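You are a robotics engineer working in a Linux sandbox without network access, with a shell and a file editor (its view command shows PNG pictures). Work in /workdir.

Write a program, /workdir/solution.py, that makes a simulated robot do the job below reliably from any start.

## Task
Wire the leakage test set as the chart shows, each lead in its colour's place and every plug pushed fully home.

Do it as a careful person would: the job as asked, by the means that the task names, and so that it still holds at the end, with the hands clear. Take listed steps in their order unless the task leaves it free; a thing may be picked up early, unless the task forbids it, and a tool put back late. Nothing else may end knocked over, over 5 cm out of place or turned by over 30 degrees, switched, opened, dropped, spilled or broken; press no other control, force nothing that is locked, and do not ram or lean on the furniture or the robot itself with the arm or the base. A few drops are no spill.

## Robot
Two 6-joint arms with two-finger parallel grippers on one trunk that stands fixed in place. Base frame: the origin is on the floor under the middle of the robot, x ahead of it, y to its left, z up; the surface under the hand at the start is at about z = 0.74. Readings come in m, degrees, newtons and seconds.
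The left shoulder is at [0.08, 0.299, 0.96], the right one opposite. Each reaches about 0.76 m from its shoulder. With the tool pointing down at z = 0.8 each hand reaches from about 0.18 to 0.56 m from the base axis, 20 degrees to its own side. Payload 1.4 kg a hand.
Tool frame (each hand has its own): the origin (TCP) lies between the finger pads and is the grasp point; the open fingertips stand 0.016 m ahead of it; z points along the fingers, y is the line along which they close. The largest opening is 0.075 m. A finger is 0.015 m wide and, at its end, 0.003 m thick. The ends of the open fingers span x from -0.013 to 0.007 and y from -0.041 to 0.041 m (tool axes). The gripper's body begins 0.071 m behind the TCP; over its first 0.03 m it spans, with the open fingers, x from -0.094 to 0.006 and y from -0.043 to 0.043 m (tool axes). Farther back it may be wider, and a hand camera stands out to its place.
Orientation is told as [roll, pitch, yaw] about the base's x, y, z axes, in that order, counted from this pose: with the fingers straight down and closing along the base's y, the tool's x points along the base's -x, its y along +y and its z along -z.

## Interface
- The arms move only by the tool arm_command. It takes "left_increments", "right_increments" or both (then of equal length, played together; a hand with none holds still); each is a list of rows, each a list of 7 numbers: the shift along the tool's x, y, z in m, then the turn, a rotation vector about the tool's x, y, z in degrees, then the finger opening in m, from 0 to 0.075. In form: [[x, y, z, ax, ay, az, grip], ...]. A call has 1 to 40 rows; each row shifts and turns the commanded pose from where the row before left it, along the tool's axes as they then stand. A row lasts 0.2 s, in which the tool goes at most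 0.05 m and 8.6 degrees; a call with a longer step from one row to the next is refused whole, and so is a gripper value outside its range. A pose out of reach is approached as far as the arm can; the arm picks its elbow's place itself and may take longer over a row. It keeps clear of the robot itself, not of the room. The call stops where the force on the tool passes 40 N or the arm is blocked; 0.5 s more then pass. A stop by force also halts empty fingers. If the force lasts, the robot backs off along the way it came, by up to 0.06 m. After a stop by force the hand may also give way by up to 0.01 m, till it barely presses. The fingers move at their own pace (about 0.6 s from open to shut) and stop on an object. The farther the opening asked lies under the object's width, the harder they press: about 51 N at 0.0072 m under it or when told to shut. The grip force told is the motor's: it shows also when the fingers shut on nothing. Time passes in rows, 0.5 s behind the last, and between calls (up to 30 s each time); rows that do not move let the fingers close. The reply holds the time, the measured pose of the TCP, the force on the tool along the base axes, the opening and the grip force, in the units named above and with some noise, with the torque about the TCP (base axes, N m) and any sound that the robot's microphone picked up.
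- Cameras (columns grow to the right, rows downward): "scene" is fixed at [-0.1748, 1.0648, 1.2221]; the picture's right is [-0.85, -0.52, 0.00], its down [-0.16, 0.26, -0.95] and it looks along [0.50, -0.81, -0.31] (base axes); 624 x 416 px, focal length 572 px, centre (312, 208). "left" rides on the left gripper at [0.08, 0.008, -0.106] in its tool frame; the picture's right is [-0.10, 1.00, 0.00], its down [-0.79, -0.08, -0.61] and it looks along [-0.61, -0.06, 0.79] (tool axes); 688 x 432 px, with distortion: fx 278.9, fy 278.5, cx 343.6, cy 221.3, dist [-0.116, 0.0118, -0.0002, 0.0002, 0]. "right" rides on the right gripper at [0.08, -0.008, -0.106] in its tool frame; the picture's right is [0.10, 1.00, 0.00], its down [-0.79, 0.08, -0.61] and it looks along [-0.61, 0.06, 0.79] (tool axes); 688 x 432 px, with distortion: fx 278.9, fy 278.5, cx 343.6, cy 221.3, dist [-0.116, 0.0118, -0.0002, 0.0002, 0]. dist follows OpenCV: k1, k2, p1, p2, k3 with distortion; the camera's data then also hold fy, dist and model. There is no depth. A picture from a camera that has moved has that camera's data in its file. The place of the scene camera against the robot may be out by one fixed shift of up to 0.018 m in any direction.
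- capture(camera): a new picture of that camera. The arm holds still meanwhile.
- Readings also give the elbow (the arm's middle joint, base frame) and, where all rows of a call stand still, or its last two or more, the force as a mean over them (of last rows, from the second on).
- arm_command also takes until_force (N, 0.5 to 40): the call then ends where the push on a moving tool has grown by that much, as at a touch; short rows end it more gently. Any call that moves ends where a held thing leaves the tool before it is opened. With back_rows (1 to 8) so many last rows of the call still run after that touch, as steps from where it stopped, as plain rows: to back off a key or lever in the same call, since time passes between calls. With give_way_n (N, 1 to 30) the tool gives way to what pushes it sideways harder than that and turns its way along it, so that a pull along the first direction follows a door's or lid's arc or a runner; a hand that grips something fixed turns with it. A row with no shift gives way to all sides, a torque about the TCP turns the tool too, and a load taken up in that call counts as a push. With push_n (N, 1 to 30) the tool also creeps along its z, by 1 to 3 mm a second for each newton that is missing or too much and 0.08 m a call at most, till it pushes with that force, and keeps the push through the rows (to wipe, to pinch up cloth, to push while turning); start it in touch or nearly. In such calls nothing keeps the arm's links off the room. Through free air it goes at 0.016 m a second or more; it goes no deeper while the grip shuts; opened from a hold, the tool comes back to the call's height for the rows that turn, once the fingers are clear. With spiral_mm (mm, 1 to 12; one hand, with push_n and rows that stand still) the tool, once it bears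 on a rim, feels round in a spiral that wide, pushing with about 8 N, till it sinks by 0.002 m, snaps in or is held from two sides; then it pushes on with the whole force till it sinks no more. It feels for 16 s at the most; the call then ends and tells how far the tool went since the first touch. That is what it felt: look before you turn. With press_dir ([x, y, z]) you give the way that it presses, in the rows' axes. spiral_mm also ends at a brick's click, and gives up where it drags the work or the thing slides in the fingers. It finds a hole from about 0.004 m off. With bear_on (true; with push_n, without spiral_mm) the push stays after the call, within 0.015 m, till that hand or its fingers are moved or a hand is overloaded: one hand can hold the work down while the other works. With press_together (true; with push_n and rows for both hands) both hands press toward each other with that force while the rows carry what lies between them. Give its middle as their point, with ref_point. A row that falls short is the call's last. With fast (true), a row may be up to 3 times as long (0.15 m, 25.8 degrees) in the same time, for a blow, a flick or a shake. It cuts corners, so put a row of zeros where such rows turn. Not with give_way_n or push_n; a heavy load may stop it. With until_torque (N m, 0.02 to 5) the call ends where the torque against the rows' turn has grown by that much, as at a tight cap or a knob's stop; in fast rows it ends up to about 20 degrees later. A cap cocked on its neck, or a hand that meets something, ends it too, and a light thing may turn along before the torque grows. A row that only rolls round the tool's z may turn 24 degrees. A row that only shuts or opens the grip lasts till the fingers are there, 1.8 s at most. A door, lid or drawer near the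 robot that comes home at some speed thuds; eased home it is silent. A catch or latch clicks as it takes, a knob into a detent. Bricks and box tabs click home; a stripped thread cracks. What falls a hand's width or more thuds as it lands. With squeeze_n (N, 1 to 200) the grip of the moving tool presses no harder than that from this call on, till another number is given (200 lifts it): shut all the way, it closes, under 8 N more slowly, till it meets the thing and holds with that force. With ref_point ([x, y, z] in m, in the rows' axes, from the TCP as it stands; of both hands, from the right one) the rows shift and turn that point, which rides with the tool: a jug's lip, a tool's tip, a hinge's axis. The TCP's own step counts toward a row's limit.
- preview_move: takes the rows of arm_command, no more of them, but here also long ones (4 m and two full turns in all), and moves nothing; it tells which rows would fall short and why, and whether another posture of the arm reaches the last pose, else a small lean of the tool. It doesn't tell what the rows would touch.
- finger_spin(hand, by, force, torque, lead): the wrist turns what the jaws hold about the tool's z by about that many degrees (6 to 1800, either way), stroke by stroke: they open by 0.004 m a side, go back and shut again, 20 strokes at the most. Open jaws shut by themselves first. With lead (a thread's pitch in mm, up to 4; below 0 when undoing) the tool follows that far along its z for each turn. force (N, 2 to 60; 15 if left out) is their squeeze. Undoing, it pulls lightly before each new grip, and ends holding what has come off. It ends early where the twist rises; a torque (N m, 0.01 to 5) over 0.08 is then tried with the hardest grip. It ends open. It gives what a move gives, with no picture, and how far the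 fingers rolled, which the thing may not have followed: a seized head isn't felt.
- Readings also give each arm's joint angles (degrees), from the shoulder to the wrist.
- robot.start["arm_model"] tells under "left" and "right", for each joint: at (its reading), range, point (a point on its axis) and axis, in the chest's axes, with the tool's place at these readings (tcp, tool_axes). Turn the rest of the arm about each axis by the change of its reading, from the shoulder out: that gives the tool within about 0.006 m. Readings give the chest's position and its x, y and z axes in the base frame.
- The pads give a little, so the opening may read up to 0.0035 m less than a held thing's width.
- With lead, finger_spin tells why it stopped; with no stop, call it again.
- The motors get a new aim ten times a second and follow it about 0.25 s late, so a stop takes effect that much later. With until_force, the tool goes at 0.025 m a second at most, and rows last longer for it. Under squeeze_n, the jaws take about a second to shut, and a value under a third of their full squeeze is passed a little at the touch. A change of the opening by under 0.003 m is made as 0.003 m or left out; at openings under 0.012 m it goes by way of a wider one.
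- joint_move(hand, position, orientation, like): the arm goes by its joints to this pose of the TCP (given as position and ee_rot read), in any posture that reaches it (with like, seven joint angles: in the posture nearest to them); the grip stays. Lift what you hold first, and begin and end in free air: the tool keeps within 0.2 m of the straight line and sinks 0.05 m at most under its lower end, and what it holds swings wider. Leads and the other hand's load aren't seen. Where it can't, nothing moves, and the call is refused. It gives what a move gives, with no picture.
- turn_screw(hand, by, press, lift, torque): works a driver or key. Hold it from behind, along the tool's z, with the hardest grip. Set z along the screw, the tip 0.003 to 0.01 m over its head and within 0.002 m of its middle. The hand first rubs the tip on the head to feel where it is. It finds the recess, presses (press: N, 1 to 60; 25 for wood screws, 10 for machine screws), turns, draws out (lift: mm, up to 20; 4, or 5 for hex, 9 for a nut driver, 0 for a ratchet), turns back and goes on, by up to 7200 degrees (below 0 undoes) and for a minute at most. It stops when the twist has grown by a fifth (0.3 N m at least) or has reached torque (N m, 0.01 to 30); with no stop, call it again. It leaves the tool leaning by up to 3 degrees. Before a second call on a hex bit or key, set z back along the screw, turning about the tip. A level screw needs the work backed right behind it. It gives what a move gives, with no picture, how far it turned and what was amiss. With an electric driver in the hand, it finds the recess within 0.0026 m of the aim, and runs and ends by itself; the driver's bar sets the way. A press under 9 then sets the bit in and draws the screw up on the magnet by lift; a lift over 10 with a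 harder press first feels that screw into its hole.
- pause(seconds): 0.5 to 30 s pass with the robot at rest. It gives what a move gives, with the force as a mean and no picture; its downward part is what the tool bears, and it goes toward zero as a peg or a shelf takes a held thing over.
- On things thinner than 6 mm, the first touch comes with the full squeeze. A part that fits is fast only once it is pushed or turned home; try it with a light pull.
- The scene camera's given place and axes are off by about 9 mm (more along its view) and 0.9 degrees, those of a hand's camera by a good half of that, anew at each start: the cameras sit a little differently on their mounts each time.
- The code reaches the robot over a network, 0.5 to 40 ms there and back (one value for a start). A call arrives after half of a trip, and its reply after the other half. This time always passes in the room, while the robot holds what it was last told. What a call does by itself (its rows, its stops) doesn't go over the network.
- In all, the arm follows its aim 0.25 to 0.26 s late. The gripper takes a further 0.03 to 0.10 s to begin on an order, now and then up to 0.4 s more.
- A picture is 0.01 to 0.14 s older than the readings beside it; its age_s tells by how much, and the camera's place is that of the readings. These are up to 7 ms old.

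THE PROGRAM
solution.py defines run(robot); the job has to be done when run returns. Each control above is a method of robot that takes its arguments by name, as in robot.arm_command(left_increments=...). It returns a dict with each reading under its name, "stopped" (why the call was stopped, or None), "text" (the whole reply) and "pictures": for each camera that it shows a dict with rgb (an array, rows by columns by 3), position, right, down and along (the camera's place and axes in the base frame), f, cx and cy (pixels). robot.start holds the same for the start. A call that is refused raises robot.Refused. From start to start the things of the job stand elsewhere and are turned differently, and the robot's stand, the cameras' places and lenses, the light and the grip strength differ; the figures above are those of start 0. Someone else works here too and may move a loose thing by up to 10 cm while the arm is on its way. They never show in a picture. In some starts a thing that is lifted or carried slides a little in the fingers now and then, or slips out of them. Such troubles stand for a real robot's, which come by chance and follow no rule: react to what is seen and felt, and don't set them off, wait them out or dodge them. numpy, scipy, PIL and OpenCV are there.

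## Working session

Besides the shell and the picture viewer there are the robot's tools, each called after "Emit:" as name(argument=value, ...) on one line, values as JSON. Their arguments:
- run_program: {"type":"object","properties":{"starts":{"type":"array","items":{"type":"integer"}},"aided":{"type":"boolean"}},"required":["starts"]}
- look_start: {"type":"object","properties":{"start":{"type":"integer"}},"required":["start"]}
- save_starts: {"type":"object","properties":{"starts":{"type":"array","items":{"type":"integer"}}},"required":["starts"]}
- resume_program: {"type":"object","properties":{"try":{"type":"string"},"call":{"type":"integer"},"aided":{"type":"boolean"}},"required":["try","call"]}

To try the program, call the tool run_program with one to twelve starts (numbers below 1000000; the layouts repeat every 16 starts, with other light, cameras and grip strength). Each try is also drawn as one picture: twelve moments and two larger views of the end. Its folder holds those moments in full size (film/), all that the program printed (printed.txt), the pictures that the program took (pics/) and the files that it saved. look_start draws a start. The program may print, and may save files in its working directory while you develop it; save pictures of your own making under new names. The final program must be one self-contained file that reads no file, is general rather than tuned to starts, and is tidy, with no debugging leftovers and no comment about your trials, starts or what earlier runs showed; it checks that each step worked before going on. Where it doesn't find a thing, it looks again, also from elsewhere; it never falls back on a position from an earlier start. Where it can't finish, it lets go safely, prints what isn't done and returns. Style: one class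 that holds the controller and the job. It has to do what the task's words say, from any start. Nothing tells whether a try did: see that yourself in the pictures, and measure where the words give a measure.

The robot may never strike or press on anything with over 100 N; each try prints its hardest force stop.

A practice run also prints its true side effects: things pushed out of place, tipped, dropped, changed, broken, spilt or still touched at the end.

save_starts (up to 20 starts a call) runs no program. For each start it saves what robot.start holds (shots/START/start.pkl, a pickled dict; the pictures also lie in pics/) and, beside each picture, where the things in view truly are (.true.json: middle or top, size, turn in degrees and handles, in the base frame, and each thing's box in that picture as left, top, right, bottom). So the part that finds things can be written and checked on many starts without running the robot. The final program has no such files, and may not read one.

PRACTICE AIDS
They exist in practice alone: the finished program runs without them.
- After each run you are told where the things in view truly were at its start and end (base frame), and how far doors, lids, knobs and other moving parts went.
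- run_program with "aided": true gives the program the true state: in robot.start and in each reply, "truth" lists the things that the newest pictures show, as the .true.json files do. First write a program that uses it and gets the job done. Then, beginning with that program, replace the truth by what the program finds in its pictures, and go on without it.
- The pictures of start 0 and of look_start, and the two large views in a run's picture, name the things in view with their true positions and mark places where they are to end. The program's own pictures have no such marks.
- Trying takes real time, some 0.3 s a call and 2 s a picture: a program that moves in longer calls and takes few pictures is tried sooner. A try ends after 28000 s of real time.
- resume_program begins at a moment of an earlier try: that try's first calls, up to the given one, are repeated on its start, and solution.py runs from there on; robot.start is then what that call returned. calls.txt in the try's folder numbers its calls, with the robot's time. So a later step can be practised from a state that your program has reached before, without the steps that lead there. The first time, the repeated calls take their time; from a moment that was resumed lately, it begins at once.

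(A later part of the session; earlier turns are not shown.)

```bash
cd /workdir; cat src/3_plug.py src/4_move.py
```

```text
    # ---------------------------------------------------------------- the plugs

    def note_bench_colour(self, views):
        grid = np.array(list(itertools.product(np.arange(-0.2, -0.02, 0.01), np.arange(-0.2, 0.2, 0.01), [0])))
        colours = []
        for view in views:
            pixels = self.pixels(view, grid)
            colours.append(sample(view.rgb, pixels)[sample(self.clear_mask(view), pixels) > 0.99])
        self.bench_colour[views[0].hand] = np.median(np.vstack(colours), 0)

    def likeness(self, view, colour):
        """How much each pixel looks like the lead of this colour (0 to 1)."""
        if colour not in view.maps:
            bench = self.bench_colour[view.hand]
            logs = np.log((view.rgb + 5 * bench / bench.mean()) / bench)
            hue = np.stack([logs[..., 0] - logs[..., 1], logs[..., 2] - logs[..., 1]], -1)
            own = np.array(HUES[colour])
            share = hue @ own / (own @ own)
            if colour == "black":
                size = int(0.04 * view.lens["f"] / (view.pose[2, 3] + 0.05))
                lit = cv2.blur(cv2.morphologyEx(logs.min(2), cv2.MORPH_CLOSE, np.ones((size, size))), (size // 2,) * 2)
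                grey = np.clip(cv2.GaussianBlur(share, (0, 0), 0.8), -0.3, 1)
                ground = cv2.blur(cv2.morphologyEx(grey, cv2.MORPH_OPEN, np.ones((size, size))), (3, 3))
                dark = ramp(np.minimum(lit - logs.max(2), 0.45) + 0.35 * grey, 0.3, 0.55)
                result = np.maximum(dark, ramp(grey - np.maximum(ground, 0), 0.45, 0.7)) * self.open_to(view, colour)
            else:
                aside = np.abs(hue @ [own[1], -own[0]]) / np.linalg.norm(own)
                result = ramp(share, 0.25, 0.55) * ramp(aside - 0.4 * share * np.linalg.norm(own), 0.15, 0.0)
            view.maps[colour] = result.astype(np.float32)
        return view.maps[colour]

    def open_to(self, view, colour):
        """1 where no other brightly coloured lead may hide this one."""
        if (colour, "open") not in view.maps:
            others = np.max([self.likeness(view, other) for other in HUES if other not in (colour, "black")], 0)
            view.maps[colour, "open"] = 1 - cv2.dilate(cv2.GaussianBlur(others, (0, 0), 0.6), np.ones((3, 3)))
        return view.maps[colour, "open"]

    def contrast(self, view, colour):
        """A picture that is bright on this colour's plugs and, but for black, blind to shadows."""
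        if (colour, "contrast") not in view.maps:
            bench = unit(self.bench_colour[view.hand])
            own = bench * np.exp([HUES[colour][0], 0, HUES[colour][1]])
            weights = -np.ones(3) / 3 if colour == "black" else unit(own - bench * (own @ bench))
            view.maps[colour, "contrast"] = (view.rgb @ weights).astype(np.float32)
        return view.maps[colour, "contrast"]

    @staticmethod
    def plug_outline(eye):
        """Points and normals of a plug's outline seen from eye, and their part: 0 body, 1 relief, 2 pin."""
        core, parts = BODY - ROUNDING - RIM, []
        for axis, first, second in itertools.product(range(3), (-1, 1), (-1, 1)):
            i, j = (axis + 1) % 3, (axis + 2) % 3
            if (first * eye[i] > core[i]) != (second * eye[j] > core[j]):
                edge = np.zeros((12 if axis == 0 else 7, 3))
                edge[:, i], edge[:, j] = first * core[i], second * core[j]
                edge[:, axis] = np.linspace(-0.9, 0.9, len(edge)) * core[axis]
                normal = unit(np.cross(np.eye(3)[axis], eye - edge[0]))
                normal *= np.sign(normal[i] * first + normal[j] * second)
                parts.append((edge + ROUNDING * normal, normal, 0))
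        side = unit(np.cross([1, 0, 0], eye))
        for angle in np.radians(np.arange(15, 360, 15)):
            normal = np.cos(angle) * side + np.sin(angle) * unit(np.cross(eye, side))
            if abs(np.sin(2 * angle)) > 0.1:
                parts.append(([core * np.sign(normal) + ROUNDING * normal], normal, 0))
        share = np.linspace(0.15, 0.85, 6)[:, None]
        for normal in (side, -side):
            radii = RELIEF_RADII[0] + share * (RELIEF_RADII[1] - RELIEF_RADII[0])
            parts.append(((-BODY[0] + share * (RELIEF_END + BODY[0])) * [1, 0, 0] + radii * normal, normal, 1))
            parts.append(((BODY[0] + share * (PIN_TIP - BODY[0])) * [1, 0, 0] + PIN_RADIUS * normal, normal, 2))
        points = np.vstack([part[0] for part in parts])
        normals = np.vstack([np.tile(part[1], (len(part[0]), 1)) for part in parts])
        kinds = np.concatenate([np.full(len(part[0]), part[2]) for part in parts])
        sight = eye - points + 1e-9
        ends = np.sort([(sign * (BODY + 0.0005) - points) / sight for sign in (-1, 1)], 0)
        behind_body = (kinds > 0) & (ends[0].max(1) < ends[1].min(1)) & (ends[1].min(1) > 0)
        crossed = (kinds == 0) & (np.abs(points @ side) < RELIEF_RADII[0] + 0.0004) & (points[:, 0] < 1e-4 - core[0])
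        shown = ~behind_body & ~crossed
        return points[shown], normals[shown], kinds[shown]

    def plug_edges(self, view, colour, plug, reach, in_hand):
        """The edges that a picture shows near a plug's outline, and how many of them should show."""
        frame = inverse(view.pose)
        points, normals, kinds = self.plug_outline(inverse(frame @ plug)[:3, 3])
        seen, outward = apply(frame @ plug, points), normals @ (frame @ plug)[:3, :3].T
        pixels, across = self.outline_in(view.lens, seen, outward, unit(np.cross(seen, outward)))
        offsets, falls = self.find_edges(self.contrast(view, colour), pixels, across, reach)
        targets = pixels + offsets[:, None] * across
        shown = (sample(self.open_to(view, colour), pixels) > 0.7) & (kinds < 2)
        shown &= in_hand or sample(self.clear_mask(view), pixels) > 0.7
        found = shown & (falls > 1.0) & (sample(self.likeness(view, colour), targets - 2 * across) > 0.25)
        return (view.lens, frame, points[found], targets[found], across[found]), max(shown.sum(), 0.6 * len(points))

    def fit_plug(self, views, colour, guess, spread, reaches=(4, 3, 2, 2), in_hand=False):
        """True a plug's pose on its outline; returns it with the share of the outline that fits."""
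        plug = guess
        for reach in reaches:
            edges, counts = zip(*[self.plug_edges(view, colour, plug, reach, in_hand) for view in views])
            if min(len(edge[2]) for edge in edges) < 12:
                return guess, 0.0
            plug, miss, _ = self.align(edges, plug, guess, np.diag(np.asarray(spread) ** -2), reach / 4)
        return plug, (np.abs(miss) < 1).sum() / sum(counts)

    def resting(self, views, colour, guess, reaches=(4, 3, 2, 2)):
        """How a plug rests, by two pictures: as guessed unless they show it raised, tipped or rolled."""
        starts = [guess @ pose((0, 0, rise), (roll, 0, 0)) for rise, roll in ((0, 0), (0.002, 0.5), (0.002, -0.5))]
        fits = [self.fit_plug(views, colour, start, PROPPED, reaches) for start in starts]
        plug, share = max(fits, key=lambda fit: fit[1])
        propped = plug[2, 3] > BODY[2] + 0.0016 or abs(plug[2, 0]) > 0.06
        return plug if propped and share > 0.5 and plug[2, 3] > BODY[2] else guess

    def plug_match(self, view, colour, plug, shifts=np.zeros((1, 3))):
        """How well a plug's shape fits the colour at each shift of this pose, and how much of it shows."""
        points, normals, kinds = self.plug_outline(apply(inverse(plug), view.pose[:3, 3]))
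        inside, outside = (points - 0.0022 * normals)[kinds == 0], (points + 0.0025 * normals)[kinds < 2]
        ends = np.outer([-0.020, -0.024, -0.028, -0.032, 0.037, 0.040, 0.043, 0.046], [1, 0, 0])
        pixels = self.pixels(view, apply(plug, np.vstack([inside, ends, outside])) + shifts[:, None])
        shown = sample(self.clear_mask(view), pixels) * sample(self.open_to(view, colour), pixels)
        values = shown * sample(self.likeness(view, colour), pixels)
        body, tail, ahead, rim = ((values[:, part].sum(1) + 0.5) / (shown[:, part].sum(1) + 1)
                                  for part in np.split(np.arange(shown.shape[1]), len(inside) + np.array([0, 4, 8])))
        return 0.75 * (body - rim) + 0.25 * (tail - ahead), shown.mean(1)

    def cable_match(self, view, colour, plug):
        """How well a thin line of this colour runs on behind a plug, and how much of that way shows."""
        lengths = np.arange(1, 19) * 0.003
        bends = np.array(list(itertools.product(np.linspace(-0.4, 0.4, 9), np.linspace(-30, 30, 21))))
        angles = heading(plug) + bends[:, :1] + bends[:, 1:] * lengths
        along = np.stack([np.cos(angles), np.sin(angles), 0 * angles], -1)
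        paths = apply(plug, [RELIEF_END, 0, 0]) - np.cumsum(0.003 * along, 1)
        paths[..., 2] = 0.003 + 0.004 * np.exp(-lengths / 0.02)
        beside = 0.007 * np.cross([0, 0, 1], along)
        pixels = self.pixels(view, np.array([paths, paths - beside, paths + beside]))
        shown = sample(self.clear_mask(view) * self.open_to(view, colour), pixels[0])
        middle, left, right = sample(self.likeness(view, colour), pixels)
        ridge = (shown * (middle - np.maximum(left, right))).sum(1) / np.maximum(shown.sum(1), 8)
        return ridge.max(), shown[ridge.argmax()].mean()

    def plug_guesses(self, view, colour):
        """Poses at which plugs of one colour may lie, from one picture."""
        axes = np.arange(-0.42, -0.004, 0.0015), np.arange(-0.48, 0.48, 0.0015), [0.008]
        grid = np.stack(np.meshgrid(*axes), -1)[:, :, 0]
        top = sample(self.likeness(view, colour) * self.clear_mask(view), self.pixels(view, grid))
        thick = 0.9 * cv2.GaussianBlur(top, (0, 0), 3) + 0.1 * cv2.GaussianBlur(top, (0, 0), 6)
        peaks = (thick == cv2.dilate(thick, np.ones((11, 11)))) & (thick > 0.42)
        shifts = np.array(list(itertools.product(*[np.arange(-0.009, 0.0091, 0.003)] * 2, [0])))
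        yaws, guesses = np.radians(np.arange(0, 360, 12)), []
        for x, y, _ in grid[peaks][np.argsort(-thick[peaks])][:14]:
            scores = np.array([self.plug_match(view, colour, lying(x, y, yaw), shifts)[0] for yaw in yaws])
            for _ in range(3):
                turn, shift = np.unravel_index(scores.argmax(), scores.shape)
                if scores.max() > 0.35:
                    guess = pose(shifts[shift]) @ lying(x, y, yaws[turn])
                    for start in (guess, guess @ pose((-0.004, 0, 0), (0, 0, np.pi))):
                        guesses.append(self.fit_plug([view], colour, start, LYING)[0])
                alike = np.abs(np.sin(yaws - yaws[turn]))[:, None] < 0.7
                scores[alike & (np.abs((shifts - shifts[shift]) @ lying(0, 0, yaws[turn])[:3, 1]) < 0.008)] = 0
        return guesses

    def plug_score(self, views, colour, plug):
        """How surely a plug of this colour lies at this pose with its cable behind it (0 to 1)."""
        parts = []
        for matcher in (self.plug_match, self.cable_match):
            values, shown = np.array([np.ravel(matcher(view, colour, plug)) for view in views]).T
            parts.append(max(0, values @ shown ** 3 / max((shown ** 3).sum(), 0.4)))
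        return ramp(parts[0], 0.3, 0.9) * (0.4 + 0.6 * parts[1])

    def find_plugs(self, views, colour):
        """The plugs of one colour that lie on the bench, the surest first."""
        def rated(poses):
            return [SimpleNamespace(colour=colour, pose=plug, score=self.plug_score(views, colour, plug))
                    for plug in poses]

        flat = self.distinct(rated(guess for view in views for guess in self.plug_guesses(view, colour)), 0.05)[:6]
        return self.distinct(flat + rated(self.resting(views, colour, plug.pose) for plug in flat))

    @staticmethod
    def distinct(found, least=0.2):
        """The likely ones of these finds, the surest first, each plug once."""
        found = sorted(found, key=lambda plug: -plug.score)
        return [plug for index, plug in enumerate(found)
                if plug.score > least and all(distance(plug.pose, other.pose) > 0.012 for other in found[:index])]

    # ---------------------------------------------------------------- the chart

    def chart_colours(self, view):
        """The colours of the chart's ten socket dots from left to right, or None."""
        wall = np.stack(np.meshgrid([0.25], np.arange(0.4, -0.3, -0.001), np.arange(0.4, 0.0, -0.001)), -1)[:, 0]
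        picture = sample(view.rgb, self.pixels(view, wall.transpose(1, 0, 2))) + 5
        shade = picture / cv2.GaussianBlur(cv2.morphologyEx(picture, cv2.MORPH_CLOSE, np.ones((21, 21))), (0, 0), 3)
        ink = cv2.morphologyEx(1 - shade.min(2), cv2.MORPH_OPEN, cv2.getStructuringElement(cv2.MORPH_ELLIPSE, (7, 7)))
        blobs = cv2.GaussianBlur(ink, (0, 0), 2) - cv2.GaussianBlur(ink, (0, 0), 6)
        rows, columns = np.nonzero((blobs == cv2.dilate(blobs, np.ones((11, 11)))) & (blobs > 0.08))
        dots = np.c_[columns, rows][np.argsort(-blobs[rows, columns])[:150]].astype(float)
        even = (SOCKET_Y[0] - SOCKET_Y) / (SOCKET_Y[0] - SOCKET_Y[-1])
        slants = np.geomspace(0.64, 1 / 0.64, 13)[:, None]
        shares = (slants * even / (1 + (slants - 1) * even))[..., None]
        tints, readings = sample(cv2.GaussianBlur(shade, (0, 0), 1), dots), []
        names = [min(INKS, key=lambda name: np.linalg.norm(np.log(tint / INKS[name]))) for tint in tints]
        for first, last in itertools.permutations(dots, 2):
            span = last - first
            if not 120 < span[0] < 500 or abs(span[1]) > 0.25 * span[0]:
                continue
            misses = np.linalg.norm(((first + shares * span)[:, :, None] - dots) * [1, 3], axis=3) / span[0]
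            misses = misses[misses.min(2).sum(1).argmin()]
            colours = [names[index] for index in misses.argmin(1)]
            if misses.min(1).max() < 0.03 and all(colours.count(name) == 2 for name in INKS):
                readings.append((misses.min(1).sum(), colours))
        return min(readings)[1] if readings else None
    # ---------------------------------------------------------------- moving

    def rows_between(self, hand, here, aim, step):
        """Rows that take the commanded pose straight from one tool pose to another."""
        change = twist(inverse(here) @ aim)
        count = int(max(1, np.ceil(np.linalg.norm(change[:3]) / step), np.ceil(np.linalg.norm(change[3:]) / 0.12)))
        shifts = [pose(turn=-change[3:] * index / count)[:3, :3] @ change[:3] / count for index in range(count)]
        return [np.r_[shift, np.degrees(change[3:] / count), self.grip[hand]].tolist() for shift in shifts]

    def play(self, hand, rows, **options):
        """Play rows on one hand; returns why they were cut short, or None."""
        for first in range(0, len(rows), 40):
            self.reading = self.robot.arm_command(**{hand + "_increments": rows[first:first + 40]}, **options)
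            if self.reading["stopped"] or OUT_OF_REACH in self.reading["text"]:
                return self.reading["stopped"] or OUT_OF_REACH
        return None

    def still(self, hand, count=1):
        return [[0.0] * 6 + [self.grip[hand]]] * count

    def follow(self, hand, aims, step, **options):
        """Take the tool's reading through these poses, passing over those on the way that are out of
        reach; returns why it did not get to the last one, or None."""
        while True:
            starts = [self.tool_reading(hand)] + aims
            rows = [row for here, aim in zip(starts, aims) for row in self.rows_between(hand, here, aim, step)]
            stopped = self.play(hand, rows + self.still(hand), **options)
            if stopped != OUT_OF_REACH or len(aims) == 1:
                return stopped
            distances = [np.linalg.norm(aim[:3, 3] - self.reading[hand + "_position"]) for aim in aims[:-1]]
            aims = aims[np.argmin(distances) + 1:]

    def move(self, hand, *targets, step=0.03, **options):
        """Take the hand through these poses on the bench; returns why it was stopped, or None."""
        return self.follow(hand, [self.aim_for(hand, target)[0] for target in targets], step, **options)

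    def settle(self, hand, target, tolerance, force=SNAG):
        """Work off what the joints' friction leaves of the way to a pose; tolerance goes by the bench's axes."""
        for _ in range(8):
            here = self.where(hand)
            miss = twist(inverse(here) @ target)
            if np.all(np.abs(here[:3, 3] - target[:3, 3]) < tolerance) and np.linalg.norm(miss[3:]) < 0.012:
                break
            if self.force(hand) > force or self.move(hand, here @ pose(0.7 * miss[:3], 0.5 * miss[3:])):
                break

    def set_grip(self, hand, opening, **options):
        self.grip[hand] = opening
        self.play(hand, self.still(hand, 2), **options)

    def park(self, hand):
        """Take a hand up and out to its own side."""
        here, rest = self.tool_reading(hand), hand_pose((0.28, 0.42 * SIDE[hand], 0.99), 0, 0)
        if self.follow(hand, [pose((0, 0, max(0, 0.9 - here[2, 3]))) @ here, rest], 0.04):
            self.reading = self.robot.joint_move(hand=hand, position=rest[:3, 3].tolist(), orientation=[0, 0, 0],
                                                 like=list(self.robot.start[hand + "_joint angles"]))

    def on_bench(self, target):
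        """A pose in the base frame as a pose on the bench."""
        return inverse(pose(self.errors[:3], (0, 0, self.errors[3]))) @ target

    def survey(self, hand):
        """Look at the instruments from all over the working space and calibrate this hand."""
        side, views = SIDE[hand], []
        self.set_grip(hand, OPEN)
        for x, y, z, yaw, tilt in SEARCH_POSES:
            self.follow(hand, [hand_pose((x, side * y, z), yaw, tilt)], 0.04)
            views.append(self.snap(hand))
            sighting = self.find_sockets(views[-1])
            if sighting:
                break
        else:
            raise self.Stuck("the %s hand's camera does not find the sockets" % hand)
        self.sightings.append(sighting)
        self.calibrate()
        for x, y, z, yaw, tilt in SURVEY_POSES:
            target = hand_pose((x, side * y, z), side * yaw, tilt)
            if self.aim_for(hand, target)[1] > 3:
                self.move(hand, target, step=0.04)
                views.append(self.snap(hand))
                sighting = self.find_sockets(views[-1])
                if sighting:
                    self.sightings.append(sighting)
                    self.calibrate()
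        if not self.find_fingertips(views):
            raise self.Stuck("the %s hand's fingertips do not show" % hand)
        views = self.refit_views(views)
        if not views:
            raise self.Stuck("the %s hand's camera does not make out the panels" % hand)
        self.note_bench_colour(views)
        return views
```

```bash
cd /workdir; cat src/2_see.py; cat devlib.py full.py
```

```text
    # ---------------------------------------------------------------- pictures and outlines

    def snap(self, hand):
        """A picture of this hand's camera, with the camera's pose as the readings give it."""
        lens = self.robot.capture(camera=hand)["pictures"][hand]
        view = SimpleNamespace(hand=hand, lens=lens, read=self.camera_reading(lens),
                               rgb=cv2.GaussianBlur(np.asarray(lens["rgb"], np.float32), (0, 0), 0.6),
                               posture=self.posture(hand, self.joint_reading(hand)),
                               gap=self.gap(hand), maps={})
        self.predict(view)
        return view

    def look(self, hand):
        """A picture whose camera pose is trued on the instruments, as far as they show.  Where an
        empty hand turns out to be off its place, the arm's calibration learns from that."""
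        view = self.snap(hand)
        predicted, fits = view.pose, []
        for slack, aside, reaches in ((1, 0, (4, 3, 2)), (2.5, 0, (8, 5, 3, 2)),
                                      (2.5, -0.005, (5, 3, 2)), (2.5, 0.005, (5, 3, 2))):
            view.pose = pose((0, aside, 0)) @ predicted
            count, information = self.fit_panels(view, slack * np.r_[[0.0015] * 3, [0.005] * 3], reaches)
            fits.append((count if slack == 1 else 0.8 * count - 5, information, view.pose))
        count, information, view.pose = max(fits, key=lambda fit: fit[0])
        miss = distance(self.hand_in(view), predicted @ self.fingertips[hand])
        print("   look %d %.1f" % (count, miss * 1e3), file=open("trace.txt", "a"))  # dev
        if count > 50 and miss > 0.002 and self.grip[hand] > 0:
            self.sightings.append(self.sighting(view, information))
            self.calibrate()
        return view

    def predict(self, view):
        before, after = self.corrections(view.hand, view.posture)
        view.pose = before @ view.read @ after

    def hand_in(self, view):
        return view.pose @ self.fingertips[view.hand]

    @staticmethod
    def project(lens, points):
        """Pixels of points in the camera's frame; those outside the lens's field land far off."""
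        depth = np.maximum(points[..., 2], 1e-3)
        x, y = points[..., 0] / depth, points[..., 1] / depth
        k1, k2, p1, p2, k3 = lens["dist"]
        r2 = x * x + y * y
        inner = np.minimum(r2, 4.0)
        gain = 1 + inner * (k1 + inner * (k2 + inner * k3))
        u = lens["f"] * (x * gain + 2 * p1 * x * y + p2 * (r2 + 2 * x * x)) + lens["cx"]
        v = lens["fy"] * (y * gain + p1 * (r2 + 2 * y * y) + 2 * p2 * x * y) + lens["cy"]
        return np.clip(np.stack([u, v], -1), -5000, 5000)

    @staticmethod
    def rays(lens, pixels):
        """Unit directions of pixels in the camera's frame."""
        matrix = np.array([[lens["f"], 0, lens["cx"]], [0, lens["fy"], lens["cy"]], [0, 0, 1]])
        flat = cv2.undistortPointsIter(np.array(pixels, float).reshape(-1, 1, 2), matrix, np.array(lens["dist"], float),
                                       None, None, (cv2.TERM_CRITERIA_COUNT, 30, 0)).reshape(-1, 2)
        return unit(np.c_[flat, np.ones(len(flat))])

    def pixels(self, view, points):
        return self.project(view.lens, apply(inverse(view.pose), points))

    def cover(self, view, mask, points):
        """Mark in the mask what the hull of these points (camera frame) hides."""
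        hull = cv2.convexHull(np.round(self.project(view.lens, points) * 8).astype(np.int32))
        cv2.fillConvexPoly(mask, hull, 1, shift=3)

    def clear_mask(self, view):
        """1 where neither the gripper nor a plugged plug hides the bench or the instruments."""
        if "clear" not in view.maps:
            mask = np.zeros(view.rgb.shape[:2], np.float32)
            for side in (-1, 1):
                corners = (FINGER + [0, view.gap / 2, 0]) * [1, side, 1]
                self.cover(view, mask, apply(self.fingertips[view.hand], corners))
            self.cover(view, mask, apply(self.fingertips[view.hand], GRIPPER))
            plug = lattice((-1, 1), (-1, 1), (-1, 1)) * BODY
            for socket in self.plugged:
                self.cover(view, mask, apply(inverse(view.pose) @ self.seat(socket), plug))
            mask[[0, -1]] = mask[:, [0, -1]] = 1
            view.maps["clear"] = 1 - cv2.dilate(mask, np.ones((5, 5)))
        return view.maps["clear"]

    @staticmethod
    def find_edges(image, pixels, normals, reach):
        """Distance along each normal to the nearby place where the image falls off, and that fall."""
        steps = np.arange(-reach - 1, reach + 1.01, 0.5)
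        beside = np.array([-1.0, 0.0, 1.0])[:, None, None] * (normals[:, ::-1] * [1, -1])
        places = pixels[:, None] + steps[:, None] * normals[:, None] + beside[:, :, None]
        profile = sample(image, places).mean(0).reshape(len(pixels), len(steps), -1)
        change, steps = profile[:, :-2] - profile[:, 2:], steps[1:-1]
        fall = np.sqrt((change ** 2).mean(2)) * np.where(change.sum(2) > 0, 1, 0.3)
        peaks = (fall[:, 1:-1] >= fall[:, :-2]) & (fall[:, 1:-1] > fall[:, 2:])
        best = (peaks * fall[:, 1:-1] * np.exp(-0.5 * (steps[1:-1] / reach) ** 2)).argmax(1) + 1
        index = np.arange(len(pixels))
        before, top, after = (fall[index, best + k] for k in (-1, 0, 1))
        fraction = np.clip((before - after) / np.minimum(before - 2 * top + after, -1e-6), -1, 1)
        return steps[best] + 0.25 * fraction, top * peaks[index, best - 1]

    def outline_in(self, lens, points, normals, tangents):
        """Pixels and outward picture normals of outline points (camera frame)."""
        pixels = self.project(lens, points)
        along = self.project(lens, points + 1e-4 * tangents) - pixels
        outward = self.project(lens, points + 1e-4 * normals) - pixels
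        across = unit(along[:, ::-1] * [1, -1] + 1e-9)
        return pixels, across * np.where((across * outward).sum(1) < 0, -1, 1)[:, None]

    def align(self, edges, placed, prior, spread, tolerance):
        """Move a thing's pose until its points lie on their edges, which are given for each picture as (lens,
        the pose's parent frame in the camera's, points, pixels, normals).  Returns the pose, the pixel misses
        and the information that the edges give."""
        def misses(step):
            moved = placed @ pose(step[:3], step[3:])
            return np.concatenate([((self.project(lens, apply(frame @ moved, points)) - targets) * normals).sum(1)
                                   for lens, frame, points, targets, normals in edges])

        miss, step = misses(np.zeros(6)), np.zeros(6)
        jacobian = np.array([(misses(nudge) - miss) / 1e-5 for nudge in 1e-5 * np.eye(6)]).T
        strayed = twist(inverse(prior) @ placed)
        for scale in np.r_[np.linspace(4 * tolerance, tolerance, 8), [tolerance] * 8]:
            weighted = jacobian.T / (1 + ((miss + jacobian @ step) / scale) ** 2)
            information = weighted @ jacobian
            step = -np.linalg.solve(information + spread, weighted @ miss + spread @ strayed)
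        return placed @ pose(step[:3], step[3:]), miss + jacobian @ step, information

    # ---------------------------------------------------------------- the instruments

    @staticmethod
    def seat(socket):
        """The pose of a plug that is fully home."""
        return pose((-BODY[0], SOCKET_Y[socket], SOCKET_Z))

    def panel_outline(self):
        """Points on the rims of the free sockets and the panels, with normals that leave the grey."""
        angles = np.arange(16) * np.pi / 8
        ring = np.c_[0 * angles, np.cos(angles), np.sin(angles)]
        parts = [([0, y, SOCKET_Z] + SOCKET_RADIUS * ring, -ring)
                 for socket, y in enumerate(SOCKET_Y) if socket not in self.plugged]
        for middle, half in PANELS:
            top = np.linspace([0, middle - 0.9 * half, PANEL_TOP], [0, middle + 0.9 * half, PANEL_TOP], 20)
            parts.append((top, np.tile([0.0, 0.0, 1.0], (20, 1))))
            for side in (-1.0, 1.0):
                edge = np.linspace([0, middle + side * half, 0.009], [0, middle + side * half, PANEL_TOP - 0.005], 14)
                parts.append((edge, np.tile([0.0, side, 0.0], (14, 1))))
        return np.vstack([part[0] for part in parts]), np.vstack([part[1] for part in parts])

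    def fit_panels(self, view, spread, reaches):
        """True the view's pose on the panels' edges; returns how many fit and their information."""
        points, normals = self.panel_outline()
        placed = prior = inverse(view.pose)
        lever = np.eye(6)
        lever[:3, 3:] = np.cross(np.eye(3), view.pose[:3, 3]).T
        stiffness = lever.T @ np.diag(spread ** -2) @ lever
        for reach in reaches:
            turn = placed[:3, :3].T
            pixels, across = self.outline_in(view.lens, apply(placed, points), normals @ turn,
                                             np.cross([1, 0, 0], normals) @ turn)
            offsets, falls = self.find_edges(view.rgb, pixels, across, reach)
            found = falls > 0.04 * sample(view.rgb, pixels).mean(1) + 0.5
            found &= sample(self.clear_mask(view), pixels) > 0.99
            if found.sum() < 40:
                return 0, None
            targets = pixels + offsets[:, None] * across
            edges = [(view.lens, pose(), points[found], targets[found], across[found])]
            placed, miss, information = self.align(edges, placed, prior, stiffness, reach / 5)
        view.pose = inverse(placed)
        return (np.abs(miss) < 0.5).sum(), information

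    def sighting(self, view, information):
        """What a view tells about the arm's errors, allowing for the play of the joints."""
        lever = np.eye(6)
        lever[:3, 3:] = -np.cross(np.eye(3), view.pose[:3, 3]).T
        play = lever @ np.diag(np.r_[[0.0007] * 3, [0.0025] * 3] ** 2) @ lever.T
        covariance = np.linalg.inv(information + np.eye(6)) + play
        return SimpleNamespace(hand=view.hand, posture=view.posture, read=view.read, inverse=inverse(view.pose),
                               weight=np.linalg.inv(np.linalg.cholesky(covariance)))

    @staticmethod
    def dark_discs(view):
        """Pixels and contrast of dark discs on a lighter ground."""
        grey = np.log(view.rgb.mean(2) + 8)
        best = np.zeros_like(grey)
        for radius, flatness in itertools.product((4, 5, 6.3, 8, 10, 12.5), (0.7, 1.0)):
            smooth = cv2.GaussianBlur(grey, (0, 0), 0.2 * radius)
            contrast = []
            for angle in np.arange(8) * np.pi / 4:
                dx, dy = radius * np.cos(angle), radius * flatness * np.sin(angle)
                outer, inner = (cv2.warpAffine(smooth, np.float32([[1, 0, k * dx], [0, 1, k * dy]]), grey.shape[::-1],
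                                               borderMode=cv2.BORDER_REPLICATE) for k in (1.4, 0.6))
                contrast.append(outer - inner)
            best = np.maximum(best, (np.min(contrast, 0) + np.mean(contrast, 0) - np.std(contrast, 0)) / 2)
        rows, columns = np.nonzero((best == cv2.dilate(best, np.ones((9, 9)))) & (best > 0.15))
        order = np.argsort(-best[rows, columns])[:40]
        return np.c_[columns, rows][order].astype(float), best[rows, columns][order]

    def find_sockets(self, view):
        """Match the row of sockets with no idea of its place; returns a sighting or None."""
        pixels, contrast = self.dark_discs(view)
        rays = self.rays(view.lens, pixels) @ view.read[:3, :3].T if len(pixels) else []
        worth, lines = np.minimum(2 * contrast, 1), set()
        for first, second in itertools.combinations(rays, 2):
            normal = unit(np.cross(first, second))
            if abs(normal[1]) < 0.5:
                lines.add(tuple(np.nonzero(np.abs(rays @ normal) * view.lens["f"] < 2)[0]))
        triples = SOCKET_Y[np.array(list(itertools.combinations(range(10), 3)))]
        share = (triples[:, 0] - triples[:, 1]) / (triples[:, 0] - triples[:, 2])
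        best_score, best = 0, None
        for line in sorted(lines, key=lambda members: -worth[list(members)].sum())[:4]:
            line = np.array(sorted(line, key=lambda index: -rays[index, 1]))
            for left, middle, right in itertools.combinations(rays[line], 3):
                parts = np.linalg.lstsq(np.c_[left, right], middle, rcond=None)[0]
                first = np.outer(parts[0] / (1 - share), left)
                span = first - np.outer(parts[1] / share, right)
                first *= ((triples[:, 0] - triples[:, 2]) / np.linalg.norm(span, axis=1))[:, None]
                span = unit(span)
                rows = first[:, None] + (SOCKET_Y - triples[:, :1])[..., None] * span[:, None]
                height = rows[:, :, 2].mean(1) + view.read[2, 3] - self.errors[2] - SOCKET_Z
                for row in rows[(span[:, 1] > 0.9) & (np.abs(span[:, 2]) < 0.17) & (np.abs(height) < 0.07)]:
                    miss = np.linalg.norm(np.cross(row[:, None], rays[line]), axis=2) / 0.003
                    score = (np.clip(1 - miss.min(1) ** 2, 0, 1) * worth[line[miss.argmin(1)]]).sum()
                    if score > best_score:
                        best_score, best = score, (row, miss.min(1) < 1, line[miss.argmin(1)])
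        if best is None or best[1].sum() < 8:
            return None
        row, matched, discs = best
        along = unit(row[0] - row[-1])
        ahead = unit(np.cross(along, [0, 0, 1]))
        bench = pose()
        bench[:3, :3] = np.c_[ahead, along, np.cross(ahead, along)]
        bench[:3, 3] = view.read[:3, 3] + row.mean(0) - bench[:3, :3] @ [0, SOCKET_Y.mean(), SOCKET_Z]
        points = np.repeat(np.c_[np.zeros(10), SOCKET_Y, np.full(10, SOCKET_Z)][matched], 2, 0)
        placed = inverse(view.read) @ bench
        targets = np.repeat(pixels[discs[matched]], 2, 0)
        edges = [(view.lens, pose(), points, targets, np.tile(np.eye(2), (matched.sum(), 1)))]
        placed, _, information = self.align(edges, placed, placed, 100 * np.eye(6), 1.0)
        view.pose = inverse(placed)
        return self.sighting(view, information)

    def refit_views(self, views):
        """Calibrate on the panels' edges in these views; returns the views in which they fit."""
        for leans in (np.radians([-3, -1.5, 0, 1.5, 3]), [0.0]):
            sightings, good = [], []
            for view in views:
                self.predict(view)
                start, fits = view.pose, []
                for lean in leans:
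                    view.pose = self.turn_about(np.array([0, 1, 0]), np.array([0, 0, SOCKET_Z]), lean) @ start
                    fits.append(self.fit_panels(view, np.r_[[0.01] * 3, [0.03] * 3], (5, 3, 2, 2)) + (view.pose,))
                count, information, view.pose = max(fits, key=lambda fit: fit[0])
                if count > 110:
                    sightings.append(self.sighting(view, information))
                    good.append(view)
            if len(good) < 3:
                return []
            self.sightings = [old for old in self.sightings if old.hand != views[0].hand] + sightings
            self.calibrate()
        return good

    def find_fingertips(self, views):
        """Place the fingertips in the camera's frame, from pictures with the fingers open."""
        hand, lens = views[0].hand, views[0].lens
        grey = np.sort([view.rgb.mean(2) / np.median(view.rgb) for view in views], 0)[-2:].mean(0)
        nominal = inverse(self.mount[hand]) @ pose(FINGERTIPS)
        tips = []
        for side in (-1, 1):
            corner = self.project(lens, apply(nominal, [0, side * views[0].gap / 2, 0]))
            grid = corner + np.stack(np.meshgrid(*[np.arange(-34, 34, 0.25)] * 2), -1)
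            patch = sample(grey.astype(np.float32), grid)
            dark = patch < (np.percentile(patch, 4) + np.percentile(patch, 70)) / 2
            labels = cv2.connectedComponents(dark.astype(np.uint8))[1]
            finger = grid[labels == np.bincount(labels[-1], dark[-1]).argmax()]
            end = finger[finger[:, 1] < finger[:, 1].min() + 1.6]
            tips.append([end[:, 0].mean(), finger[:, 1].min()])
        rays = self.rays(lens, tips)
        across = nominal[:3, 1]
        depths = np.linalg.lstsq(np.c_[-rays[0], rays[1]], across * (views[0].gap + 0.0022), rcond=None)[0]
        found = nominal.copy()
        found[:3, 3] = depths @ rays / 2
        if distance(found, nominal) > 0.02:
            return False
        self.fingertips[hand] = found
        return True

import pickle,time,numpy as np,cv2,os
np.set_printoptions(suppress=True,precision=4,linewidth=170)
def source(parts=None):
    import glob
    return ''.join(open(f).read() for f in sorted(glob.glob('/workdir/src/*.py')) if parts is None or f.split('/')[-1][0] in parts)
class Spy:
    """logs calls of the robot"""
    def __init__(s,r): s.r=r; s.start=r.start; s.Refused=r.Refused; s.n=0; s.truth=r.start.get('truth'); s.log=[]; s.last=r.start
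    def __getattr__(s,name):
        def f(**kw):
            o=getattr(s.r,name)(**kw); s.n+=1
            if o.get('truth'): s.truth=o['truth']
            if 'clock' in o: s.last=o
            if o.get('stopped'): print('   [stop]',s.n,o['stopped'].split('(the readings')[0].split('; the comm')[0])
            if 'out of reach' in o.get('text',''): print('   [short]',s.n,o['text'].split('out of reach')[1].split('\n')[0][-90:])
            ex={k:v for k,v in o.items() if not k.startswith(('left','right','chest')) and k not in('text','pictures','truth','clock','stopped','taken')}
            ex={k:v for k,v in ex.items() if not k.startswith('stop')}
            if ex: print('   [extra]',s.n,ex)
            return o
        return f
def mm(v): return (np.asarray(v)*1e3).round(1)
def revive(cls,robot,path):
    r=Spy(robot); w=cls.__new__(cls); w.__dict__.update(pickle.load(open(path,'rb'))); w.robot=r; w.reading=r.pause(seconds=.5); return r,w
def dev_class(G):
    """subclass that logs views and compares with the truth"""
    B=G['LeakageSetWiring']; apply=G['apply']; heading=G['heading']
    class Dev(B):
        views=[]
        def snap(s,hand):
            v=B.snap(s,hand); Dev.views.append(dict(hand=hand,pose=v.pose,gap=v.gap,n=s.robot.n,plugged=dict(s.plugged),truth=s.robot.truth,tips=s.fingertips[hand],lens={k:x for k,x in v.lens.items() if k!='rgb'})); return v
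        def look(s,hand):
            v=B.look(s,hand); Dev.views[-1]['pose']=v.pose; return v
        def play(s,hand,rows,**o):
            st=B.play(s,hand,rows,**o); import sys as _s
            f=_s._getframe(1); names=[]
            while f and f.f_code.co_name not in('run',): names.append(f.f_code.co_name); f=f.f_back
            h=s.where(hand)
            print(s.robot.n,'%.1f'%s.reading['clock'],hand[0],'<'.join(names[:4]),len(rows),mm(h[:3,3]),np.round(s.reading[hand+'_ft_force']).astype(int),'g%.1f'%(1e3*s.reading[hand+'_finger_gap']),str(st)[:12] if st else '',file=open('trace.txt','a'))
            return st
        def locate(s,c):
            s.save('state%d.pkl'%s.robot.n); s.dump(); s.count=getattr(s,'count',0)+1
            if s.count>getattr(s,'limit',24): raise RuntimeError('limit')
            return B.locate(s,c)
        def origin(s):
            return np.array([min((.49,.54),key=lambda x:abs(x-s.errors[0])),min((-.072,-.022,.028,.078,.128,.178),key=lambda y:abs(y-s.errors[1])),.74])
        def note(s,tag,colour,p,val):
            t=''
            T=[t for t in (s.robot.truth or []) if t['name']==colour+' banana plug']
            if T:
                c=apply(p,[.0085,0,0]); k=min(T,key=lambda t:np.linalg.norm(t['centre']-s.origin()-c))
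                t=' err %s %.0f tilt %s'%(mm(c-(k['centre']-s.origin())),(np.degrees(heading(p))-k['yaw']+45)%90-45,k['tilt'])
            print(' %s %s n%d p%d %s h%.0f p%.1f q%.3f gap%.1f%s'%(tag,colour,s.robot.n,len(Dev.views)-1,mm(p[:3,3]),np.degrees(heading(p)),np.degrees(np.arcsin(p[2,0])),val,1e3*s.reading[s.working+'_finger_gap'],t))
        def save(s,name='state.pkl'):
            pickle.dump({k:v for k,v in s.__dict__.items() if k not in('robot','reading')},open(name,'wb'))
        def dump(s):
            s.save('end.pkl')
            pickle.dump(Dev.views,open('views.pkl','wb'))
    return Dev
import sys,traceback,time; sys.path.insert(0,'/workdir')
from devlib import *
exec(source())
def run(robot):
    t0=time.time(); r=Spy(robot); w=dev_class(globals())(r); f=None
    try:
        w.do_job(); print(w.order); f=sorted(set(range(10))-w.checked)
    except Exception: traceback.print_exc(file=sys.stdout)
    w.dump(); import resource; print('real',round(time.time()-t0),round(time.process_time()),resource.getrusage(0).ru_maxrss>>10); print(' '*3000,'faulty',f)
```

```bash
cd /workdir; ls runs | tail -20; ls runs/023_start103 | head; cat t28.py; cat t27.py; cat off.py; cat pn.py; cat pv.py; cat top.py
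```

```text
019_start1
020_start11
020_start12
020_start14
020_start19
020_start26
020_start32
021_start22
021_start28
021_start29
021_start30
021_start35
021_start46
022_start35
023_start100
023_start101
023_start102
023_start103
023_start110
023_start115
calls.txt
film
film.png
pics
printed.txt
solution.py
from off import *
import os
def cable_map(self, view, colour):
    grid = np.stack(np.meshgrid(np.arange(-0.34, -0.03, 0.001), np.arange(-0.27, 0.27, 0.001), [0.004]), -1)[:, :, 0]
    mask = (self.likeness(view, colour) * self.clear_mask(view) > 0.4).astype(np.uint8)
    if colour == "black":
        mask = cv2.morphologyEx(mask, cv2.MORPH_OPEN, np.ones((3, 3)))
    _, labels, sizes, _ = cv2.connectedComponentsWithStats(sample(mask, self.pixels(view, grid)))
    return (np.r_[False, np.hypot(*sizes[1:, 2:4].T) > 28][labels]).astype(np.uint8)
DBG=[]
def crossings(self, views, upper, lower):
    disc, over, under = cv2.getStructuringElement(cv2.MORPH_ELLIPSE, (15, 15)), 0, 0
    for view in views:
        masks = [cable_map(self, view, colour) for colour in (upper, lower)]
        near = cv2.dilate(masks[0], disc) & cv2.dilate(masks[1], disc)
        near &= 1 - cv2.dilate(cv2.erode(masks[0], np.ones((9, 9))), disc, iterations=4)
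        count, meetings = cv2.connectedComponents(cv2.dilate(near, disc))
        for meeting in range(1, count):
            pieces = [(cv2.connectedComponentsWithStats(mask * (meetings == meeting))[2][1:, 4] > 15).sum() for mask in masks]
            over += pieces[0] == 1 and pieces[1] > 1
            under += pieces[0] > 1 and pieces[1] > 0
        DBG.append(np.dstack([masks[0]*255,masks[1]*255,(meetings>0)*120]).astype(np.uint8).transpose(1,0,2)[::-1,::-1])
    return int(over),int(under)
if __name__=='__main__':
  res={}
  for d in sorted(glob.glob('runs/01[5-8]*')+glob.glob('runs/02[01]*')):
    if not os.path.exists(d+'/views.pkl'): continue
    try: r=Run(d[5:])
    except Exception: continue
    lay=int(d.split('start')[1])%16
    ks=[]
    for k,V in enumerate(r.V[:30]):
        h=V['pose']@V['tips']
        if V['gap']<.07: break
        if abs(h[2,3]-.15)<.012 and k>14: ks.append(k)
    if len(ks)<4: continue
    c={}; vs=[r.view(k) for k in ks[:4]]
    for b,a in itertools.combinations(HUES,2):
        x=[crossings(r.w,vs[:2],a,b),crossings(r.w,vs[2:],a,b)]
        if x[0][0] or x[1][0]: c[a+'>'+b]=x
    res.setdefault(lay,[]).append((d[5:],c))
  for lay in sorted(res):
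    for x in res[lay]: print('L%d'%lay,*x)
from off import *
RUNS={0:'020_start32',1:'015_start17',2:'018_start34',3:'021_start35',4:'018_start4',5:'015_start21',6:'021_start22',7:'015_start23',8:'015_start24',9:'018_start9',10:'020_start26',11:'020_start11',12:'021_start28',13:'021_start29',14:'021_start30',15:'018_start31'}
if __name__=='__main__':
  ims=[]
  for lay,run in RUNS.items():
    r=Run(run); ks=[k for k,V in enumerate(r.V[:30]) if V['gap']>.07 and abs((V['pose']@V['tips'])[2,3]-.15)<.012 and abs((V['pose']@V['tips'])[0,3]+.2)<.02][:2]
    g=np.stack(np.meshgrid(np.arange(-.03,-.38,-.001),np.arange(.32,-.3,-.001),[.005]),-1)[:,:,0].transpose(1,0,2)
    tot=0;wt=1e-9
    best=np.full(g.shape[:2],-1.);im=np.zeros(g.shape)
    for k in ks:
        v=r.view(k); px=r.w.pixels(v,g); q=sample(r.w.clear_mask(v),px)/(1e-3+np.linalg.norm(g-v.pose[:3,3],axis=2))
        c=sample(v.rgb,px); c=c/np.median(c[q>0])*130; im[q>best]=c[q>best]; best=np.maximum(q,best)
    im=np.ascontiguousarray(np.clip(im,0,255).astype(np.uint8)[...,::-1]); cv2.putText(im,'L%d %s'%(lay,ks),(5,20),0,.6,(0,255,255),2); ims.append(im)
  mont(ims[:9],'v/m.png',3,1); mont(ims[9:],'v/m2.png',3,1)
"""offline access to a run's views"""
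import pickle,glob,sys,time,numpy as np,cv2
from devlib import *
from mont import mont
from pv import files
exec(source())
class Run:
    def __init__(s,run):
        s.dir=sorted(glob.glob(f'/workdir/runs/{run}*'))[0]; s.V=pickle.load(open(s.dir+'/views.pkl','rb')); s.F=files(run)[-len(s.V):]
        s.w=w=LeakageSetWiring.__new__(LeakageSetWiring); w.__dict__.update(pickle.load(open(s.dir+'/end.pkl','rb')))
        s.o=np.array([min((.49,.54),key=lambda x:abs(x-w.errors[0])),min((-.072,-.022,.028,.078,.128,.178),key=lambda y:abs(y-w.errors[1])),.74])
    def view(s,k):
        d=s.V[k]; rgb=cv2.imread(s.F[k])[...,::-1]; s.w.plugged=d['plugged']
        v=SimpleNamespace(hand=d['hand'],lens=dict(d['lens'],rgb=rgb),pose=d['pose'].copy(),gap=d['gap'],maps={},rgb=cv2.GaussianBlur(rgb.astype(np.float32),(0,0),.6))
        s.w.clear_mask(v); return v
    def truth(s,k,colour):
        return [pose(np.array(t['centre'])-s.o,(0,0,np.radians(t['yaw']+90)))@pose(turn=(0,np.radians(90-t['tilt']),0))@pose((-.0085,0,0)) for t in (s.V[k]['truth'] or []) if t['name']==colour+' banana plug']
    def centres(s,k,colour):
        return [np.array(t['centre'])-s.o for t in (s.V[k]['truth'] or []) if t['name']==colour+' banana plug']
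    def crop(s,v,plugs,at,size=(110,100),z=4,text='',img=None):
        im=np.asarray(v.lens['rgb'])[...,::-1] if img is None else img
        im=cv2.resize((255*(im/255.)**.7).astype(np.uint8),None,fx=z,fy=z,interpolation=cv2.INTER_CUBIC)
        for p,c in zip(plugs,((255,0,255),(0,255,255),(255,255,0))):
            for u in s.w.pixels(v,apply(p,s.w.plug_outline(apply(inverse(p),v.pose[:3,3]))[0])): cv2.circle(im,tuple(np.round((u+.5)*z-.5).astype(int)),1,c,-1)
        u=s.w.pixels(v,at)*z; cr=cv2.getRectSubPix(im,(size[0]*z,size[1]*z),tuple(map(float,u)))[::-1,::-1].copy()
        cv2.putText(cr,text,(2,14),0,.5,(0,255,255),1); return cr
"""python3 pn.py RUN COLS SCALE n...  -> montage of pictures by file number"""
import sys,glob,cv2,numpy as np
from mont import mont
from pv import files
F={int(f.split('/')[-1].split('_')[0]):f for f in files(sys.argv[1])}; ims=[]
for k in sys.argv[4:]:
    im=cv2.imread(F[int(k)])[::-1,::-1]
    im=np.ascontiguousarray((255*(im/255.)**.8).astype(np.uint8)); cv2.putText(im,k,(3,22),0,.7,(0,255,255),2); ims.append(im)
mont(ims,'v/m.png',int(sys.argv[2]),float(sys.argv[3]))
"""python3 pv.py RUN COLS SCALE k...  -> montage of the k-th snaps"""
import sys,glob,cv2,numpy as np
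from mont import mont
def files(run): return [f for f in sorted(glob.glob(sorted(glob.glob(f'/workdir/runs/{run}*'))[0]+'/pics/*.png'),key=lambda f:int(f.split('/')[-1].split('_')[0])) if not f.split('/')[-1].startswith('000') and 'scene' not in f]
if __name__=='__main__':
    F=files(sys.argv[1]); ims=[]
    for k in sys.argv[4:]:
        im=cv2.imread(F[int(k)])[::-1,::-1]
        im=np.ascontiguousarray((255*(im/255.)**.8).astype(np.uint8)); cv2.putText(im,'p'+k,(3,22),0,.7,(0,255,255),2); ims.append(im)
    mont(ims,'v/m.png',int(sys.argv[2]),float(sys.argv[3]))
"""top-down rectified views: python3 top.py RUN:k,k ..."""
from off import *
ims=[]
for a in sys.argv[1:]:
    run,ks=a.split(':'); r=Run(run)
    for k in map(int,ks.split(',')):
        v=r.view(k); g=np.stack(np.meshgrid(np.arange(.02,-.42,-.001),np.arange(.3,-.32,-.001),[.005]),-1)[:,:,0].transpose(1,0,2)
        im=np.ascontiguousarray((255*(sample(v.rgb,r.w.pixels(v,g))/255.)**.8).astype(np.uint8)[...,::-1])
        for y in range(-3,4): cv2.line(im,(300-y*100,0),(300-y*100,8),(0,255,255))
        for x in range(5): cv2.line(im,(0,20+x*100),(8,20+x*100),(0,255,255))
        cv2.putText(im,run[-7:]+' p%d'%k,(12,430),0,.5,(0,255,255),1); ims.append(im)
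mont(ims,'v/m.png',3,.85)
```

```bash
cd /workdir; export OMP_NUM_THREADS=1; python3 t27.py
```

```text
(no output)
```

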